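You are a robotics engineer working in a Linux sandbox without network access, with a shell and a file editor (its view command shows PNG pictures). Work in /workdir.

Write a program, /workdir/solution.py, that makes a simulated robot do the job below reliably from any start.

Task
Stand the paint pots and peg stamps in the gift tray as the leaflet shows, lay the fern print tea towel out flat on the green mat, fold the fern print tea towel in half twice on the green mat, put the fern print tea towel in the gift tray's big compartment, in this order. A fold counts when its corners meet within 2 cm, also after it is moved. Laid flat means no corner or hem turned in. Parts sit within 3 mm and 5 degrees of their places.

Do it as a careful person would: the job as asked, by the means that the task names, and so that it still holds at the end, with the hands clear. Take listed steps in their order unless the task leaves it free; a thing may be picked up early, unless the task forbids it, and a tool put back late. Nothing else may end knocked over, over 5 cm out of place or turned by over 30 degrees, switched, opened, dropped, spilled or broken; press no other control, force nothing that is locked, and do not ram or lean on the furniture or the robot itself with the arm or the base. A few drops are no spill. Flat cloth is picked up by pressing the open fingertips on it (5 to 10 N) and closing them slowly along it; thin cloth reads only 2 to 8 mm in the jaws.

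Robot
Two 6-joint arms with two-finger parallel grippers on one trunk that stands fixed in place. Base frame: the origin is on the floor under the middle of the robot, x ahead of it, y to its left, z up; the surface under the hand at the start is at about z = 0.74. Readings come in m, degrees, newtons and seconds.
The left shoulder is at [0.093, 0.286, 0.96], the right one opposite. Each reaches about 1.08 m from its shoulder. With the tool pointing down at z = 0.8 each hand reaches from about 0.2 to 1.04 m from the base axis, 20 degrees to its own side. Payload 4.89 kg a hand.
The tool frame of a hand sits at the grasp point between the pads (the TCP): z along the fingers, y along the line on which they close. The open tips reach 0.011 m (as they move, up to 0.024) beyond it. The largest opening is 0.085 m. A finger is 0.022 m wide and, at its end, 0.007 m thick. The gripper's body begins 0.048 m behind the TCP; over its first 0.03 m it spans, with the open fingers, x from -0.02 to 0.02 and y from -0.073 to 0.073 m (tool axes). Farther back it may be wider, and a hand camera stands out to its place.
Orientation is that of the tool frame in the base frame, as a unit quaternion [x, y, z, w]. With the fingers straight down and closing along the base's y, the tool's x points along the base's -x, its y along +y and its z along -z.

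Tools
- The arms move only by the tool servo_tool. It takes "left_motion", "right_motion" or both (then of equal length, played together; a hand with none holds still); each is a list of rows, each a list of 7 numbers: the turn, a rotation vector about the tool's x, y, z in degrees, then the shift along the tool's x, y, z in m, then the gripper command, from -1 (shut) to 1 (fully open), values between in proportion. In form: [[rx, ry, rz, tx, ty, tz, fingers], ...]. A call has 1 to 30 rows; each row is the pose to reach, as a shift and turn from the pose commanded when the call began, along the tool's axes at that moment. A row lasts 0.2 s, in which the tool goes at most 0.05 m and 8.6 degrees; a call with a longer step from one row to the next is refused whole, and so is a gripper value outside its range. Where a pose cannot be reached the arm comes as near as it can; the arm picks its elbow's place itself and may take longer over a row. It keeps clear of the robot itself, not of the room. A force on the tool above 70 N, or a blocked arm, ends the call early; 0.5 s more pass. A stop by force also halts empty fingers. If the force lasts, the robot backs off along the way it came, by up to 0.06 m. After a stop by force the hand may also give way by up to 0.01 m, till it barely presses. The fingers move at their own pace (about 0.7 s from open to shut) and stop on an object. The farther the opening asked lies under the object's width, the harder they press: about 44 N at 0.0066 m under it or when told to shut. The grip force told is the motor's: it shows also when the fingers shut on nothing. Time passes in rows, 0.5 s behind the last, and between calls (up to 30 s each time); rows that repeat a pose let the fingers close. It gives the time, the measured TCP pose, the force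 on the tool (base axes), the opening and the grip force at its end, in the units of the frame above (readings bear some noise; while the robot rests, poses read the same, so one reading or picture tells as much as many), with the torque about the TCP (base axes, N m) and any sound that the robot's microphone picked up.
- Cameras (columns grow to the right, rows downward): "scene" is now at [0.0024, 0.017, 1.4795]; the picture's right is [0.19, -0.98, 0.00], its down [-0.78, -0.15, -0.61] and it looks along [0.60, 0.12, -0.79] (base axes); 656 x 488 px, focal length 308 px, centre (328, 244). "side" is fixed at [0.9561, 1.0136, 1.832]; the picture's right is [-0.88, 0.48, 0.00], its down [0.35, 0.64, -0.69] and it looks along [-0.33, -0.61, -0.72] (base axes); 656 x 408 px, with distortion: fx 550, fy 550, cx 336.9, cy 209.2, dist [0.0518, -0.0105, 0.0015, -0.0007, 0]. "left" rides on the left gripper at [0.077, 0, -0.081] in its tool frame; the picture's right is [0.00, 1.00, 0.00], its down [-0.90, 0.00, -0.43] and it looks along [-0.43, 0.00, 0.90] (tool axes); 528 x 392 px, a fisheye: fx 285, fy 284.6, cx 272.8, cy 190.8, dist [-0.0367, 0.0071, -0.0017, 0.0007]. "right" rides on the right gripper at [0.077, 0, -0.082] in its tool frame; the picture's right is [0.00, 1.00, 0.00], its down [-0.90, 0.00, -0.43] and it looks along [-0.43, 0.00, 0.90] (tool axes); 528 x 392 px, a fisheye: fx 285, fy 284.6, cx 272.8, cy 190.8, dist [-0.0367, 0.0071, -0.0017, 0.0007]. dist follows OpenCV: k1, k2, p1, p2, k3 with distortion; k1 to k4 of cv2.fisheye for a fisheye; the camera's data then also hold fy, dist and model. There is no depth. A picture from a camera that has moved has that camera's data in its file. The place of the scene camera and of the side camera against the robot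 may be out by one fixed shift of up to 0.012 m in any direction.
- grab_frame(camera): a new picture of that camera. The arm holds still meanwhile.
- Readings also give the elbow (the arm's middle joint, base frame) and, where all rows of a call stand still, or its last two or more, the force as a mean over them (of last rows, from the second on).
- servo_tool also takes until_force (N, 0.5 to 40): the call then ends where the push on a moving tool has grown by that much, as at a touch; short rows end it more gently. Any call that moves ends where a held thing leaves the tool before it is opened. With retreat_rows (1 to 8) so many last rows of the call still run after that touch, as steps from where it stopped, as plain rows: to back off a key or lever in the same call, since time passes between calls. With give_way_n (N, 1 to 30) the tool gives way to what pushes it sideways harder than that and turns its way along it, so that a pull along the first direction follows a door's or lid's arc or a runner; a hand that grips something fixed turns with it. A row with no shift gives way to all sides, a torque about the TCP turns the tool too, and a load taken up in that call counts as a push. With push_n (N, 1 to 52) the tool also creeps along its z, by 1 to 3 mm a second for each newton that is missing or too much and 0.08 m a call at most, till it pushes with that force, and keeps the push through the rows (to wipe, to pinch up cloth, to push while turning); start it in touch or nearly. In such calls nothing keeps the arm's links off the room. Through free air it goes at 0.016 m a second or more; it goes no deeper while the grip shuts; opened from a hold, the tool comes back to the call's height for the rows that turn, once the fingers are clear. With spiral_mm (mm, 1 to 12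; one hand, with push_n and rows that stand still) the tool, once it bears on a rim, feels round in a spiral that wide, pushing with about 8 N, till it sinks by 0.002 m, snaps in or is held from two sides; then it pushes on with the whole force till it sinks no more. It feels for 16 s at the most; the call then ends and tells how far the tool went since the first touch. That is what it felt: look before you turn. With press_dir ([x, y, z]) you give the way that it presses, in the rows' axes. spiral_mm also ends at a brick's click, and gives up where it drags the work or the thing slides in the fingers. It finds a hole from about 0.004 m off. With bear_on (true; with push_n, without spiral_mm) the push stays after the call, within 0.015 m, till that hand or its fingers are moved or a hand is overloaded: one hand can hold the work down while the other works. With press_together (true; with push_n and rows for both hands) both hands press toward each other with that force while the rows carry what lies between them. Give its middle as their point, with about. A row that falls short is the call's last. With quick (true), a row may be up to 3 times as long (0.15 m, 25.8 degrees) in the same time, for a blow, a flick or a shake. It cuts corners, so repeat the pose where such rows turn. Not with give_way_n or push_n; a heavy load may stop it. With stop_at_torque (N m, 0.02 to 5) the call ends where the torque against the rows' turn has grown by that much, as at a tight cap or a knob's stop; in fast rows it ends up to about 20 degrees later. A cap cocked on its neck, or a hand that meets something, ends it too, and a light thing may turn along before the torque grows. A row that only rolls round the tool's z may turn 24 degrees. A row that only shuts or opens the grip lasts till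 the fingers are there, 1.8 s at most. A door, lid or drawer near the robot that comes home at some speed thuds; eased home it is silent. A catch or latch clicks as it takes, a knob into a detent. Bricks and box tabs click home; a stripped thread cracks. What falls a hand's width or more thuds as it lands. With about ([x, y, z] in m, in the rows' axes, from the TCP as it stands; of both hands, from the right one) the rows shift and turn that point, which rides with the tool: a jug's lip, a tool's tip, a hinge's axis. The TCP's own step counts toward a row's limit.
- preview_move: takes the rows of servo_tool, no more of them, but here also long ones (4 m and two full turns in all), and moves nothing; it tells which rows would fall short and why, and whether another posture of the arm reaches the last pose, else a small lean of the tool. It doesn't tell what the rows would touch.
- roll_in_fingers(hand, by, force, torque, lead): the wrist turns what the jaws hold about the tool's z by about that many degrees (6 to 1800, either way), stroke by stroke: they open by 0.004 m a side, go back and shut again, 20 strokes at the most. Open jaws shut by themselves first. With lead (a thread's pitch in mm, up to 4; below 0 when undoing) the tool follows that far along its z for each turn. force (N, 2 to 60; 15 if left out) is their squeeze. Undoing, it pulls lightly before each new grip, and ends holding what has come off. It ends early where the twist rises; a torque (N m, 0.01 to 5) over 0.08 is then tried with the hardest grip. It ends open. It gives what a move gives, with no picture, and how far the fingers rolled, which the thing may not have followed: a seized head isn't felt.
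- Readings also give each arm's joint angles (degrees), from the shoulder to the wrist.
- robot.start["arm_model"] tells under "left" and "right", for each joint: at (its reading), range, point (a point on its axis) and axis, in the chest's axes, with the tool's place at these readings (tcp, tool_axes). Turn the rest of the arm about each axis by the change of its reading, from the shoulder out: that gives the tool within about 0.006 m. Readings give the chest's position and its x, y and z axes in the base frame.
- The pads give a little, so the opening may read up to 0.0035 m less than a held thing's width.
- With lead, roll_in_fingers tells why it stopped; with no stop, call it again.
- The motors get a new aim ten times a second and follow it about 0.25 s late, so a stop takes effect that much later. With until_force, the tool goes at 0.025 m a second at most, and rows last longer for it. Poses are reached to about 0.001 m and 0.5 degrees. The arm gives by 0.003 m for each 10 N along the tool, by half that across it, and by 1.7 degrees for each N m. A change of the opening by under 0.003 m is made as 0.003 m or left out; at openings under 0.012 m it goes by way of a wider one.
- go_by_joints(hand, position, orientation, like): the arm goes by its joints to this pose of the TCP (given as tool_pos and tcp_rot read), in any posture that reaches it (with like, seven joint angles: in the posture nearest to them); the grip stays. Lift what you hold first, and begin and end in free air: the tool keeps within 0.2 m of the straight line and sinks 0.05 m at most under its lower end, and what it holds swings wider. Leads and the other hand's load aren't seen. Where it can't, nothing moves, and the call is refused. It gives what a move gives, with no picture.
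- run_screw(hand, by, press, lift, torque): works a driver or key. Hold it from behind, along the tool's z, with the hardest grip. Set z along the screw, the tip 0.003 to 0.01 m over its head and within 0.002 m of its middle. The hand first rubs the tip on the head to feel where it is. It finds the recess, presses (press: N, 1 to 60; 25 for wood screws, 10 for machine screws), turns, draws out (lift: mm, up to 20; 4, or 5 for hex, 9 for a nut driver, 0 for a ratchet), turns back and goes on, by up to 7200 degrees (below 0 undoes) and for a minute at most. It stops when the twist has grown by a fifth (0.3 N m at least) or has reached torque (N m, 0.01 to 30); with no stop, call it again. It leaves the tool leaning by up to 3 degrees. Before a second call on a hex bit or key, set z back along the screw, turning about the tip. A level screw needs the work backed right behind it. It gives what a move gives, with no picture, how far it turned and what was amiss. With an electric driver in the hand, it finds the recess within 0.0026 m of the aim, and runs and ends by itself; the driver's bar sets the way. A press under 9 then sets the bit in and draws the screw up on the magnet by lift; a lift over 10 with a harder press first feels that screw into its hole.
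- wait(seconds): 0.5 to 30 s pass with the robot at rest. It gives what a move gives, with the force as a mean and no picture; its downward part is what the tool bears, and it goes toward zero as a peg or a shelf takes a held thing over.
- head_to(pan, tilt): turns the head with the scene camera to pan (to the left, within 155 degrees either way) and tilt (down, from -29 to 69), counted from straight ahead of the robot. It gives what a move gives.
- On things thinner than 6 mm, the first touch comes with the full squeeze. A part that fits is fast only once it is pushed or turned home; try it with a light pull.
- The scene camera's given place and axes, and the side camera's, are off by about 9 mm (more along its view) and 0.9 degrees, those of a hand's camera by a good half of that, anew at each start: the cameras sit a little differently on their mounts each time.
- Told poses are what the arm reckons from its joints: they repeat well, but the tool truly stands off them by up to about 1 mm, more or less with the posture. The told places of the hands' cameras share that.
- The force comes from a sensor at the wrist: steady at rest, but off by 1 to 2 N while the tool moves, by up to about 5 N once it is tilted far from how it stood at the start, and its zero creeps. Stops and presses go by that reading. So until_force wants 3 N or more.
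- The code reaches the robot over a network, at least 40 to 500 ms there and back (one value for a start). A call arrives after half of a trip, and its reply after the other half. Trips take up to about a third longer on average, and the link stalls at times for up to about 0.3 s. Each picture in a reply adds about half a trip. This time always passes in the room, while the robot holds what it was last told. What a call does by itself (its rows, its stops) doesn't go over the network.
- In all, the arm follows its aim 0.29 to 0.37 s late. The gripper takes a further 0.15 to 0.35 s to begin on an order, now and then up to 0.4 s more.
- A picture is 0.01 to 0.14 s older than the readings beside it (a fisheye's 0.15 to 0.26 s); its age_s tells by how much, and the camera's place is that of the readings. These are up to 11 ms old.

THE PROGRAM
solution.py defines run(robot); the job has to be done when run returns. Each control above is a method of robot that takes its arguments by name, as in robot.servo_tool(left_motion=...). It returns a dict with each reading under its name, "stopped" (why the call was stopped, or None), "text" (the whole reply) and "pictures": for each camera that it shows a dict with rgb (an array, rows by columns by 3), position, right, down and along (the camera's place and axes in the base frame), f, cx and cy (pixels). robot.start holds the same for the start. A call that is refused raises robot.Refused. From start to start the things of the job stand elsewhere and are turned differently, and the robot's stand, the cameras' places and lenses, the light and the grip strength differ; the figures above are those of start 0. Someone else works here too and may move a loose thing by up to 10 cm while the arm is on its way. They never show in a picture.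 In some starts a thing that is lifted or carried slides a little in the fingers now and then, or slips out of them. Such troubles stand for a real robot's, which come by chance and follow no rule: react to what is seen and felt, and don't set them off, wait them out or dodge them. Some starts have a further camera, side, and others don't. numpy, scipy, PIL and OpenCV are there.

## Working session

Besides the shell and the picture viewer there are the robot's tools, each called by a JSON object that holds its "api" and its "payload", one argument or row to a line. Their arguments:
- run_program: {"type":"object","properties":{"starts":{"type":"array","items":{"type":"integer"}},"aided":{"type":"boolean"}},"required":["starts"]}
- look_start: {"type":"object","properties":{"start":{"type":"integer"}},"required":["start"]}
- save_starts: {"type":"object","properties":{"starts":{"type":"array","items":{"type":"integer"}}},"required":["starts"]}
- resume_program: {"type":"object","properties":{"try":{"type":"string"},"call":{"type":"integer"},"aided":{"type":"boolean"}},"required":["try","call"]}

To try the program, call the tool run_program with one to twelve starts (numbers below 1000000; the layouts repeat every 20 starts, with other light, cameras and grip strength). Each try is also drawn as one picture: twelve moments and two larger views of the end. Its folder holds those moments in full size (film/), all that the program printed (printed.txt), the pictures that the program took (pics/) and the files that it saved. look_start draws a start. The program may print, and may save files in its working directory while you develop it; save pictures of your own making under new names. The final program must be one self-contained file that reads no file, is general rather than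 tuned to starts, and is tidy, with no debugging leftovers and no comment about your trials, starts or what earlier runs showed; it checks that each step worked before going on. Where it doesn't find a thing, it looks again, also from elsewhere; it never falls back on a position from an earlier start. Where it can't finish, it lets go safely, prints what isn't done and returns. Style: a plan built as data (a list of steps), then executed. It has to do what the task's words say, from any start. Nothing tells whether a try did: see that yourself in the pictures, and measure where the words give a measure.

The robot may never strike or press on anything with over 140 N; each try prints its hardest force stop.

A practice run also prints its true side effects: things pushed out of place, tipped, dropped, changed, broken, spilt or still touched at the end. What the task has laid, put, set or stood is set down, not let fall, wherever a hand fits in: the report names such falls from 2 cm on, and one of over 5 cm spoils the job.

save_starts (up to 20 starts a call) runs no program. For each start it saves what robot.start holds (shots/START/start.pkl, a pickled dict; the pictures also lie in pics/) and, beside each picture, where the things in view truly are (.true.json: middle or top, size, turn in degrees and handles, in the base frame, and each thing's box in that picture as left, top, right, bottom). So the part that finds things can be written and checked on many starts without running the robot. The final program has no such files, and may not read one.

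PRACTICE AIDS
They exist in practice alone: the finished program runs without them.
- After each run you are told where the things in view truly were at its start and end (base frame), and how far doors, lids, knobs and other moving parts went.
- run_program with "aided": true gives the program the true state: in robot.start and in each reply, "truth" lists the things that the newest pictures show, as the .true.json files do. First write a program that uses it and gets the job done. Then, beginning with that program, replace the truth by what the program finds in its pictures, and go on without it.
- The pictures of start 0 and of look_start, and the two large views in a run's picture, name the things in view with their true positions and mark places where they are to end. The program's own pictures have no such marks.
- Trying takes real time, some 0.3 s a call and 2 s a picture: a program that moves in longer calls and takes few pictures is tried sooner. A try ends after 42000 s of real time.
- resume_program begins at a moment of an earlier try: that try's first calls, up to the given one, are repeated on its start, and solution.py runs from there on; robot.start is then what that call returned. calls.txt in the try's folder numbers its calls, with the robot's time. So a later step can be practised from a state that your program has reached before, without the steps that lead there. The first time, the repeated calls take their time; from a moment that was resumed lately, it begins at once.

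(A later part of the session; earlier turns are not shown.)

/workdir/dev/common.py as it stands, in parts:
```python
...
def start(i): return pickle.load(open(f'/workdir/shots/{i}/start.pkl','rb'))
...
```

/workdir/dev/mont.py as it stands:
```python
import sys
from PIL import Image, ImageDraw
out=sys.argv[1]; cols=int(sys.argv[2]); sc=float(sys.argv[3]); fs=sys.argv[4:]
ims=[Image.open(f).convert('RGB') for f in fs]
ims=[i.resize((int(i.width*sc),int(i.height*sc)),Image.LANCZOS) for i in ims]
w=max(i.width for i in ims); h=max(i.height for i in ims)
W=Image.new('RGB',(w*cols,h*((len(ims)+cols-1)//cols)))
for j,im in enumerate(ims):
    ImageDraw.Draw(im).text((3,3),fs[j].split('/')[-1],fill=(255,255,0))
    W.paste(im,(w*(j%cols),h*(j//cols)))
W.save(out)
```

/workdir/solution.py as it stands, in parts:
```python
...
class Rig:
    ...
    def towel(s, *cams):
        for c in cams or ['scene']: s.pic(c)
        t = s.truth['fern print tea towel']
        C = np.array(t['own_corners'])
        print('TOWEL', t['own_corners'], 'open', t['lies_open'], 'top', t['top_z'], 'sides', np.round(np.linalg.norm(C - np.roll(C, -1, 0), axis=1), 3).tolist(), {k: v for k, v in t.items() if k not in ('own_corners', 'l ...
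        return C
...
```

```bash
cd /workdir; d=$(ls -d runs/* | tail -1); cut -c1-140 $d/printed.txt | head -34 | tail -22; python3 dev/mont.py dev/m.png 3 1 $(ls $d/pics/*.png | tail -7| head -6)
```

```text
  left t=77.9 real=3.3 pos=[0.6598, 0.2004, 1.12] off=0.4 w=0.0015 ff=31.9 F=[0.2, 0.0, -0.7] 
  right t=77.9 real=3.3 pos=[0.6597, -0.0597, 1.1198] off=0.5 w=0.0 ff=26.1 F=[-0.4, 0.2, 0.3] 
  left t=79.1 real=3.0 pos=[0.6598, 0.2047, 1.1199] off=0.4 w=0.0015 ff=31.9 F=[0.2, -0.4, -0.3] 
  right t=79.1 real=3.0 pos=[0.6603, -0.0649, 1.1197] off=0.4 w=0.0 ff=26.5 F=[-0.9, -0.2, 0.1] 
  left t=80.4 real=2.9 pos=[0.6599, 0.2103, 1.1204] off=0.5 w=0.0015 ff=31.6 F=[0.4, -0.3, 0.3] 
  right t=80.4 real=2.9 pos=[0.6603, -0.0699, 1.1198] off=0.4 w=0.0 ff=25.4 F=[-0.7, 0.0, 0.4] 
  left t=81.6 real=2.8 pos=[0.6603, 0.2147, 1.1205] off=0.7 w=0.0015 ff=32.0 F=[0.0, -0.5, -0.4] 
  right t=81.6 real=2.8 pos=[0.6598, -0.0755, 1.1196] off=0.7 w=0.0 ff=25.5 F=[0.0, 0.2, 0.3] 
  left t=82.9 real=3.0 pos=[0.6593, 0.22, 1.1203] off=0.8 w=0.0015 ff=31.2 F=[0.4, -0.9, -0.1] 
  right t=82.9 real=3.0 pos=[0.6599, -0.0802, 1.1199] off=0.2 w=0.0 ff=25.7 F=[-0.5, 0.5, 0.1] 
  left t=84.1 real=2.9 pos=[0.6593, 0.2252, 1.1201] off=0.7 w=0.0015 ff=31.7 F=[0.4, -0.2, -0.4] 
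  right t=84.1 real=2.9 pos=[0.6598, -0.0845, 1.1197] off=0.6 w=0.0 ff=25.4 F=[-1.0, 0.6, 0.9] 
TOWEL [[0.641, 0.295, 0.842], [0.632, 0.064, 0.741], [0.669, 0.183, 0.741], [0.649, 0.238, 1.095]] open 0.17 top 1.107 sides [0.252, 0.125, 
  left t=85.7 real=3.7 pos=[0.77, 0.2213, 1.0906] off=0.7 w=0.0015 ff=31.2 F=[0.1, -0.1, 0.2] 
  right t=85.7 real=3.7 pos=[0.7699, -0.0809, 1.09] off=0.1 w=0.0 ff=26.0 F=[-1.2, 0.3, -0.2] 
TOWEL [[0.81, 0.275, 0.808], [0.628, 0.061, 0.741], [0.678, 0.175, 0.741], [0.762, 0.233, 1.065]] open 0.22 top 1.077 sides [0.289, 0.124, 0
  left t=89.2 real=10.0 pos=[0.49, 0.2204, 0.7996] off=0.7 w=0.0015 ff=32.0 F=[0.9, -0.2, 0.2] 
  right t=89.2 real=10.0 pos=[0.4899, -0.0809, 0.799] off=1.0 w=0.0 ff=26.1 F=[-0.6, 0.2, 0.1] 
  left t=90.5 real=4.2 pos=[0.4399, 0.221, 0.7719] off=0.1 w=0.0015 ff=32.3 F=[0.7, -0.4, 0.9] 
  right t=90.5 real=4.2 pos=[0.4396, -0.0805, 0.772] off=0.6 w=0.0 ff=25.7 F=[0.0, -0.2, 0.3] 
TOWEL [[0.676, 0.252, 0.742], [0.583, 0.072, 0.741], [0.635, 0.185, 0.741], [0.427, 0.234, 0.747]] open 0.24 top 0.795 sides [0.203, 0.124, 
  right t=92.1 real=5.8 pos=[0.44, -0.0807, 0.7718] off=0.4 w=0.04 ff=0.1 F=[0.0, 0.2, 0.3] 
```

View /workdir/dev/m.png

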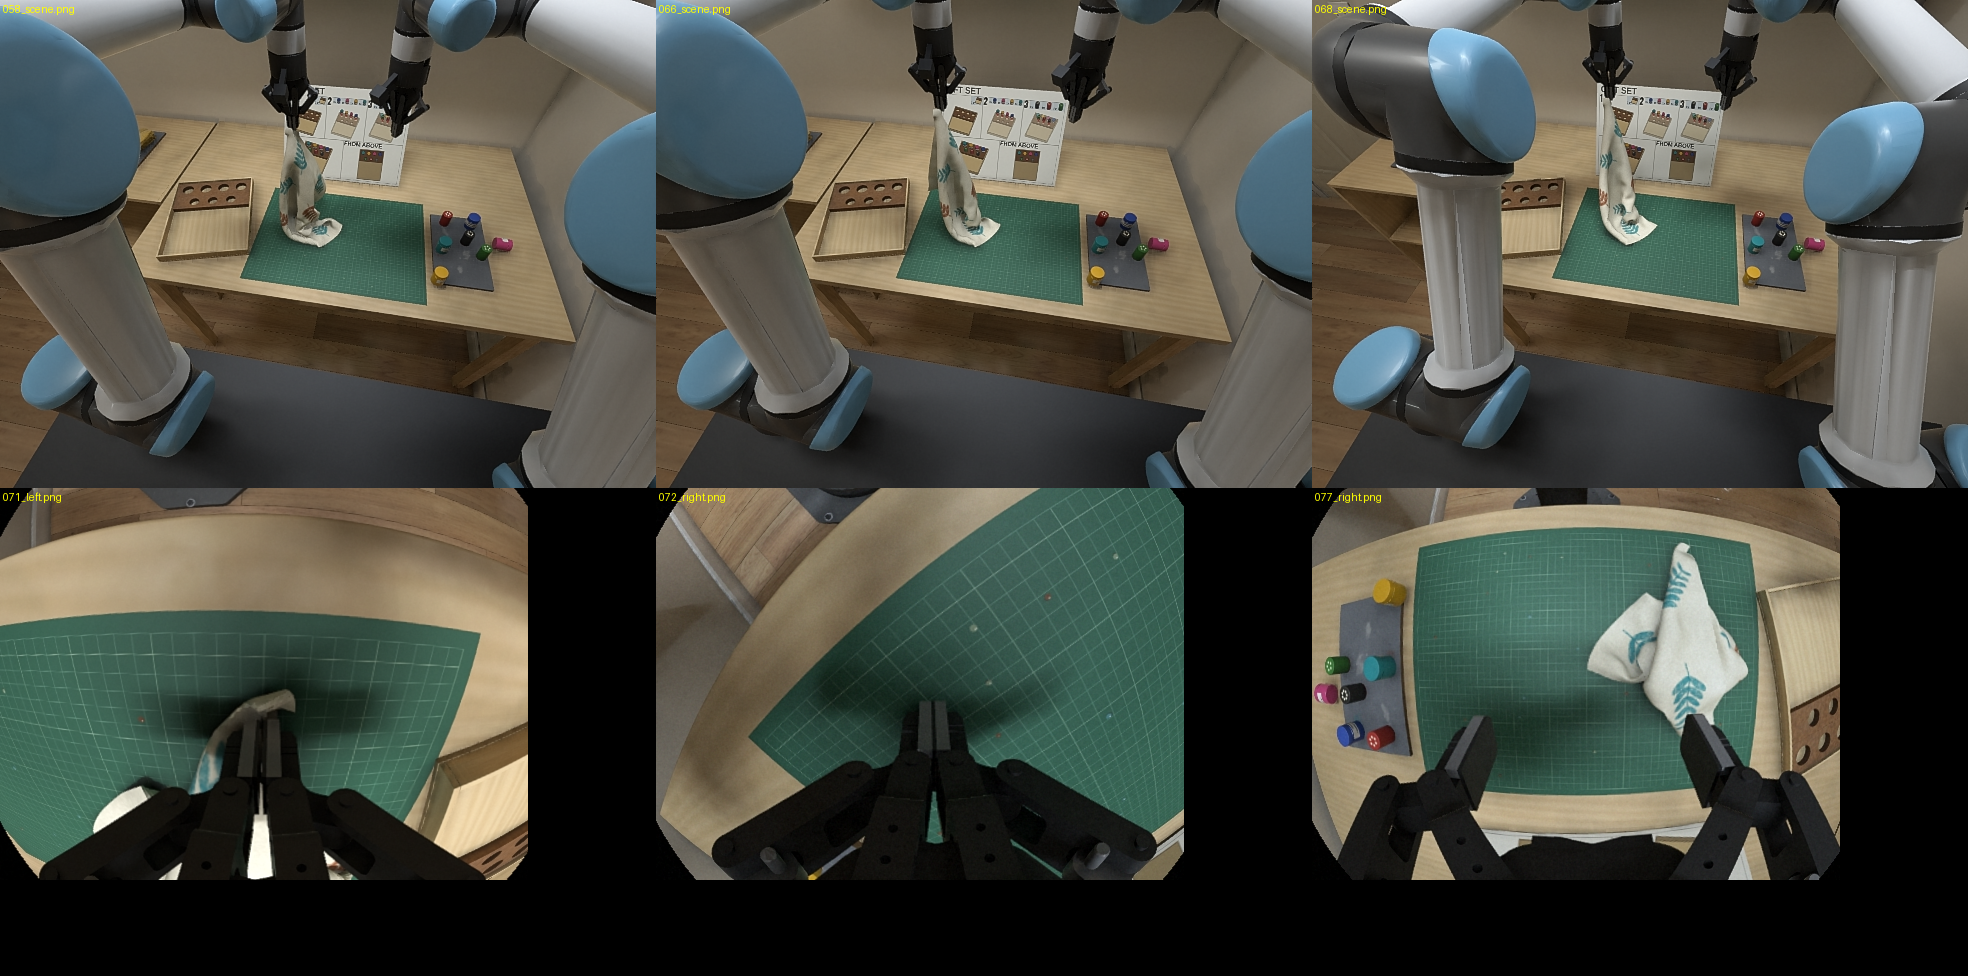

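```bash
cd /workdir; d=$(ls -d runs/* | tail -1); cut -c1-150 $d/printed.txt | head -12; python3 dev/mont.py dev/m.png 2 1 $(ls $d/pics/*.png | head -2)
```

```text
  left t=58.7 real=2.4 pos=[0.4199, 0.2595, 0.7745] off=0.7 w=0.0015 ff=31.9 F=[0.2, -0.3, -0.3] 
TOWEL [[0.554, 0.141, 0.741], [0.468, -0.097, 0.757], [0.607, 0.001, 0.741], [0.402, 0.261, 0.746]] open 0.48 top 0.78 sides [0.254, 0.171, 0.331, 0.1
  right t=60.7 real=4.6 pos=[0.5307, 0.1249, 0.8299] off=0.4 w=0.0352 ff=0.1 F=[-0.3, 0.0, 1.1] 
  right t=61.9 real=3.1 pos=[0.5312, 0.1251, 0.7654] off=1.0 w=0.0352 ff=0.0 F=[-0.9, -0.1, 0.3] 
  right t=63.2 real=3.3 pos=[0.5314, 0.1255, 0.7639] off=2.6 w=0.0352 ff=1.0 F=[-2.3, -1.2, 8.8] 
  right t=71.6 real=29.9 pos=[0.5303, 0.126, 0.7651] off=1.7 w=0.0027 ff=4.9 F=[-2.4, 1.6, 6.4] 
TOWEL [[0.554, 0.145, 0.741], [0.469, -0.097, 0.757], [0.607, 0.002, 0.741], [0.404, 0.261, 0.746]] open 0.47 top 0.781 sides [0.257, 0.171, 0.329, 0.
  left t=74.2 real=9.4 pos=[0.5011, 0.2459, 0.9005] off=4.3 w=0.0015 ff=31.6 F=[4.7, -15.7, -0.4] 
  right t=74.2 real=9.4 pos=[0.5386, 0.0549, 0.897] off=5.9 w=0.002 ff=31.5 F=[-4.5, 15.4, -0.3] 
  left t=76.5 real=8.1 pos=[0.6359, 0.2032, 1.087] off=41.7 w=0.0015 ff=31.9 F=[-0.2, -0.4, 0.0] stopped in row 9 (right hand): the held thing left th
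  right t=76.5 real=8.1 pos=[0.6439, -0.0415, 1.0882] off=38.1 w=0.0 ff=25.6 F=[-0.5, 0.2, 0.4] stopped in row 9 (right hand): the held thing left the
TOWEL [[0.739, 0.145, 0.828], [0.629, 0.076, 0.741], [0.668, 0.184, 0.741], [0.629, 0.214, 1.062]] open 0.18 top 1.074 sides [0.156, 0.115, 0.325, 0.2
```

View /workdir/dev/m.png

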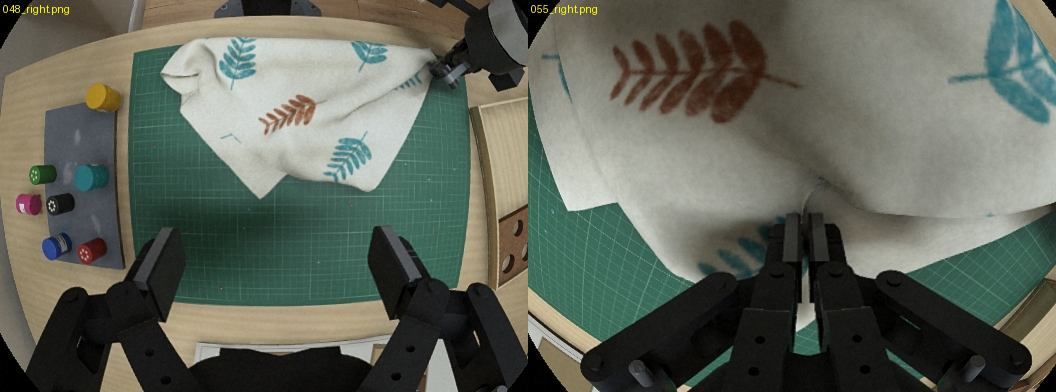

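```bash
cd /workdir; cat > src/a_head.py <<'E'
"""Packs the gift set: stands the pots and stamps in the tray, then spreads, folds and adds the towel.

Lengths are in metres and angles in degrees, in the robot's base frame.
"""
import cv2
import numpy as np
from scipy import ndimage
from scipy.optimize import least_squares, minimize
from scipy.spatial.transform import Rotation

HANDS = ("left", "right")
UP = np.array([0.0, 0.0, 1.0])
WIDE = 0.085  # the largest opening


class Trouble(Exception):
    """A step didn't work out."""


# ---------------------------------------------------------------- geometry

def turn(axis, degrees):
    return Rotation.from_euler(axis, degrees, degrees=True).as_matrix()


def tool(yaw=0.0, pitch=0.0, roll=0.0):
    """Tool axes: fingers down and camera toward the robot at zero; pitch swings the tips away from the camera."""
    return turn("z", yaw) @ turn("y", -pitch) @ turn("x", roll) @ np.diag([-1.0, 1.0, -1.0])


def unit(v):
    v = np.asarray(v, float)
    return v / max(np.linalg.norm(v), 1e-12)


def heading(v):
    return float(np.degrees(np.arctan2(v[1], v[0])))


def direction(degrees):
    return np.array([np.cos(np.radians(degrees)), np.sin(np.radians(degrees))])


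def left_of(v):
    return np.array([-v[1], v[0]])


def wrap(degrees, period=360.0):
    return (degrees + period / 2) % period - period / 2


def at(xy, z):
    xy = np.asarray(xy, float)[..., :2]
    return np.concatenate([xy, np.broadcast_to(z, xy.shape[:-1])[..., None]], -1)


def distance(a, b):
    return float(np.linalg.norm(np.asarray(a) - np.asarray(b)))


def tip_reach(width):
    """How far the fingertips stand beyond the TCP at an opening."""
    return float(np.interp(width, [0.02, 0.03, 0.04, 0.06, WIDE], [0.0235, 0.023, 0.0218, 0.018, 0.0101]))


E
cat > src/b_camera.py <<'E'
# ---------------------------------------------------------------- pictures

class Picture:
    """A picture with its camera model; mount corrects the told place (shift, turn; camera axes)."""

    def __init__(self, data, mount=None):
        self.rgb = np.ascontiguousarray(data["rgb"][..., :3], np.uint8)
        self.told = np.array(data["position"], float), np.array([data["right"], data["down"], data["along"]], float).T
        self.focal = np.array([data["f"], data.get("fy", data["f"])], float)
        self.centre = np.array([data["cx"], data["cy"]], float)
        self.fisheye = np.array(data["dist"], float) if data.get("model") == "fisheye" else None
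        self.remount(np.zeros(6) if mount is None else mount)

    def remount(self, mount):
        place, axes = self.told
        self.place = place + axes @ mount[:3]
        self.axes = axes @ Rotation.from_rotvec(mount[3:]).as_matrix()

    def bend(self, angle):
        k, square = self.fisheye, angle * angle
        return 1 + square * (k[0] + square * (k[1] + square * (k[2] + square * k[3])))

    def project(self, points):
        local = (np.asarray(points, float) - self.place) @ self.axes
        if self.fisheye is None:
            scale = 1 / np.maximum(local[..., 2], 1e-6)
        else:
            radius = np.maximum(np.hypot(local[..., 0], local[..., 1]), 1e-9)
            angle = np.minimum(np.arctan2(radius, local[..., 2]), 1.5)
            scale = angle * self.bend(angle) / radius
        return local[..., :2] * scale[..., None] * self.focal + self.centre

    def rays(self, pixels):
        flat = (np.asarray(pixels, float) - self.centre) / self.focal
        depth = np.ones(flat.shape[:-1])
        if self.fisheye is not None:
            angle = radius = np.maximum(np.linalg.norm(flat, axis=-1), 1e-9)
            for _ in range(6):
                angle = radius / self.bend(angle)
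            flat, depth = flat * (np.sin(angle) / radius)[..., None], np.cos(angle)
        return np.concatenate([flat, depth[..., None]], -1) @ self.axes.T

    def on_plane(self, pixels, z):
        """Where the pixels' rays meet the level plane at height z."""
        rays = self.rays(pixels)
        return self.place[:2] + rays[..., :2] * ((z - self.place[2]) / np.minimum(rays[..., 2], -1e-3))[..., None]

    def sample(self, image, pixels):
        pixels = np.asarray(pixels, np.float32)
        grid = pixels.reshape(-1, pixels.shape[-2], 2)
        values = cv2.remap(image, grid[..., 0], grid[..., 1], cv2.INTER_LINEAR, borderValue=0)
        return values.reshape(pixels.shape[:-1] + image.shape[2:])


E
cat > src/c_rig.py <<'E'
# ---------------------------------------------------------------- the robot

class Arm:
    """Kinematics of one arm, to tell beforehand which poses it reaches."""

    def __init__(self, model, chest):
        self.chest = np.array(chest, float)
        self.moving = [i for i, axis in enumerate(model["axis"]) if np.any(axis)]
        self.zero = np.array(model["at"], float)[self.moving]
        self.limits = np.array(model["range"], float)[self.moving]
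        self.points = np.array(model["point"], float)[self.moving]
        self.axes = np.array([unit(model["axis"][i]) for i in self.moving])
        self.tcp = np.array(model["tcp"], float)
        self.tool_axes = Rotation.from_matrix(np.array(model["tool_axes"], float).T).as_matrix()

    def forward(self, angles):
        turns = Rotation.from_rotvec(self.axes * (angles - self.zero)[:, None], degrees=True).as_matrix()
        axes, shift, joints, lines = np.eye(3), self.chest, [], []
        for point, axis, step in zip(self.points, self.axes, turns):
            joints.append(axes @ point + shift)
            lines.append(axes @ axis)
            axes = axes @ step
            shift = joints[-1] - axes @ point
        return axes @ self.tcp + shift, axes @ self.tool_axes, np.array(joints), np.array(lines)

    def solve(self, place, axes, seed):
        """Joint angles for a pose in the posture of seed, or None."""
        angles = np.array(seed, float)
        for _ in range(60):
            tcp, tool_axes, joints, lines = self.forward(angles)
            error = np.r_[place - tcp, 0.3 * Rotation.from_matrix(axes @ tool_axes.T).as_rotvec()]
            if np.linalg.norm(error) < 3e-4:
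                return angles
            jacobian = np.r_[np.cross(lines, tcp - joints).T, 0.3 * lines.T]
            step = np.degrees(np.linalg.solve(jacobian.T @ jacobian + 1e-4 * np.eye(6), jacobian.T @ error))
            angles += step * min(1.0, 20 / np.abs(step).max())
        return None

    def room(self, angles):
        """Degrees left before a joint's end, a stretched elbow or a straight wrist."""
        if angles is None:
            return -90.0
        ends = np.minimum(angles - self.limits[:, 0], self.limits[:, 1] - angles).min()
        return float(min(ends, angles[2] - 12, angles[4] - 15, 165 - angles[4]))


class Rig:
    """Moves the hands to poses in the base frame and takes pictures."""

    def __init__(self, robot):
        self.robot = robot
        self.reading = robot.start
        self.arms = {h: Arm(robot.start["arm_model"][h], robot.start["chest position"]) for h in HANDS}
        self.aim = {h: self.pose(h) for h in HANDS}
        self.opening = {h: WIDE for h in HANDS}
        self.mount = {h: np.zeros(6) for h in HANDS}

    def pose(self, hand):
        return (np.array(self.reading[hand + "_tool_pos"], float),
                Rotation.from_quat(self.reading[hand + "_tcp_rot"]).as_matrix())

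    def width(self, hand):
        return self.reading[hand + "_grip_width"]

    def force(self, hand):
        return np.array(self.reading[hand + "_wrist_force"], float)

    def joints(self, hand):
        return np.array(self.reading[hand + "_joint angles"], float)[self.arms[hand].moving]

    def room(self, hand, place, axes):
        arm = self.arms[hand]
        return arm.room(arm.solve(np.asarray(place, float), axes, arm.zero))

    def picture(self, camera):
        return Picture(self.robot.grab_frame(camera=camera)["pictures"][camera], self.mount.get(camera))

    def play(self, tracks, **options):
        """Sends each hand through its list of (place, axes, opening); gives why it stopped, or None."""
        length = max(len(track) for track in tracks.values())
        tracks = {h: track + track[-1:] * (length - len(track)) for h, track in tracks.items()}
        for first in range(0, length, 30):
            motions = {}
            for hand, track in tracks.items():
                origin, frame = self.aim[hand]
                motions[hand + "_motion"] = [
                    np.r_[Rotation.from_matrix(frame.T @ axes).as_rotvec(degrees=True), frame.T @ (place - origin),
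                          np.clip(2 * opening / WIDE - 1, -1, 1)].tolist()
                    for place, axes, opening in track[first:first + 30]]
            self.reading = self.robot.servo_tool(**motions, **options)
            stopped = self.reading["stopped"]
            for hand, track in tracks.items():
                place, axes, self.opening[hand] = track[first:first + 30][-1]
                self.follow(hand, place, axes, bool(stopped or "push_n" in options))
            if stopped:
                return stopped
        return None

    def follow(self, hand, place, axes, cut_short):
        """Keeps the record of the commanded pose, from which rows count, in line with the readings."""
        now, now_axes = self.pose(hand)
        twist = Rotation.from_matrix(axes.T @ now_axes).as_rotvec()
        twist_share = 1.0 if np.linalg.norm(twist) > np.radians(1.2) else 0.0 if cut_short else 0.25
        share = 1.0 if cut_short or distance(now, place) > 0.002 else 0.25
        self.aim[hand] = (place + share * (now - place), axes @ Rotation.from_rotvec(twist_share * twist).as_matrix())

    def track(self, hand, poses, step=0.045, rows=1):
        """Rows along straight legs through (place, axes, opening) poses; None keeps a value."""
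        (place, axes), opening, track = self.aim[hand], self.opening[hand], []
        for pose in poses:
            pose = tuple(pose) + (None,) * (3 - len(pose))
            goal = place if pose[0] is None else np.asarray(pose[0], float)
            goal_axes = axes if pose[1] is None else pose[1]
            opening = opening if pose[2] is None else pose[2]
            twist = self.twist(hand, place, axes, goal, goal_axes)
            count = int(max(rows, np.ceil(distance(goal, place) / step), np.ceil(np.linalg.norm(twist) / 0.14)))
            track += [(place + (goal - place) * k / count,
                       axes @ Rotation.from_rotvec(twist * k / count).as_matrix(), opening)
                      for k in range(1, count + 1)]
            place, axes = goal, goal_axes
        return track

    def twist(self, hand, place, axes, goal, goal_axes):
        return Rotation.from_matrix(axes.T @ goal_axes).as_rotvec()

    def move(self, step=0.045, rest=0, options=None, **goals):
        """Moves the hands together, each to a (place, axes, opening), and rests for some rows."""
        rows = max(len(self.track(h, [goal], step)) for h, goal in goals.items())
        tracks = {h: self.track(h, [goal], step, rows) for h, goal in goals.items()}
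        return self.play({h: t + t[-1:] * rest for h, t in tracks.items()}, **(options or {}))


E
cat > exp/survey.py <<'E'
import json, time
def run(robot):
    t0 = time.time()
    r = Rig(robot)
    T = {}
    log = []
    def pic(c, tag):
        rep = robot.grab_frame(camera=c)
        tr = rep.get('truth') or []
        for t in (tr['things'] if isinstance(tr, dict) else tr): T[t['name']] = t
        d = rep['pictures'][c]
        name = f'{tag}_{c}'
        cv2.imwrite(name + '.png', d['rgb'][..., ::-1])
        j = {k: (v.tolist() if hasattr(v, 'tolist') else v) for k, v in d.items() if k != 'rgb'}
        if c in HANDS: j['tcp'] = r.pose(c)[0].tolist(); j['tcp_axes'] = r.pose(c)[1].tolist(); j['width'] = r.width(c)
        json.dump(j, open(name + '.json', 'w'))
    def mv(**g):
        s = r.move(rest=1, **g)
        for h in g: print(h, 'err mm', np.round((r.pose(h)[0] - g[h][0]) * 1000, 1), 'deg', np.round(Rotation.from_matrix(g[h][1].T @ r.pose(h)[1]).as_rotvec(degrees=True), 2), 'room', round(r.room(h, g[h][0], g[h][1])), r.reading[h + '_joint angles'], s)
    mv(left=([0.60, 0.40, 1.10], tool(0, -15)), right=([0.60, -0.30, 1.10], tool(0, -15)))
    for c in ('left', 'right', 'scene'): pic(c, 'survey')
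    m = np.array(T['green mat']['top'][:2])
    for k, (dx, dy, z, yaw, pitch) in enumerate([(-0.06, 0.20, 0.98, 0, -15), (-0.10, 0.22, 0.90, 80, -10), (-0.10, 0.22, 1.0, 0, 0), (-0.10, 0.22, 0.90, -80, -10), (-0.13, 0.24, 0.86, 0, -10)]):
        mv(left=(at(m + [dx, dy], z), tool(yaw, pitch)), right=(at(m + [dx, -dy], z), tool(-yaw, pitch)))
        for c in HANDS: pic(c, f'cal{k}')
    parts = {n: t for n, t in T.items() if 'pot' in n or 'stamp' in n}
    tray = T['gift tray']; big = np.array(T["gift tray's big compartment"]['top'][:2]); c = np.array(tray['centre'][:2])
    holes = c + unit(c - big) * 0.10
    mid = np.mean([t['centre'][:2] for t in parts.values()], 0)
    mv(left=(at(c, 1.0), tool(0, -15)), right=(at(mid, 1.0), tool(0, -15)))
    for h in HANDS: pic(h, 'over')
    for k, (n, t) in enumerate(sorted(parts.items())):
        p = np.array(t['centre'][:2])
        g = dict(right=(at(p + [-0.01, 0], 0.86), tool(0, 0)))
        if k < 3: g['left'] = (at(holes + [-0.03, 0], [0.92, 0.88, 0.86][k]), tool([0, 60, -60][k], 0))
        mv(**g)
        pic('right', 'part_' + n.split()[0])
        if k < 3: pic('left', f'holes{k}')
    goal = r.aim['left'][0] + [0.01, 0.0, 0.0]
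    for k in range(4):
        r.aim['left'] = (r.pose('left')[0], r.aim['left'][1])
        mv(left=(goal, r.aim['left'][1]))
    json.dump(T, open('truth.json', 'w'))
    print('real', time.time() - t0)
E
cat src/a_head.py src/b_camera.py src/c_rig.py exp/survey.py > solution.py
```

```text
(no output)
```

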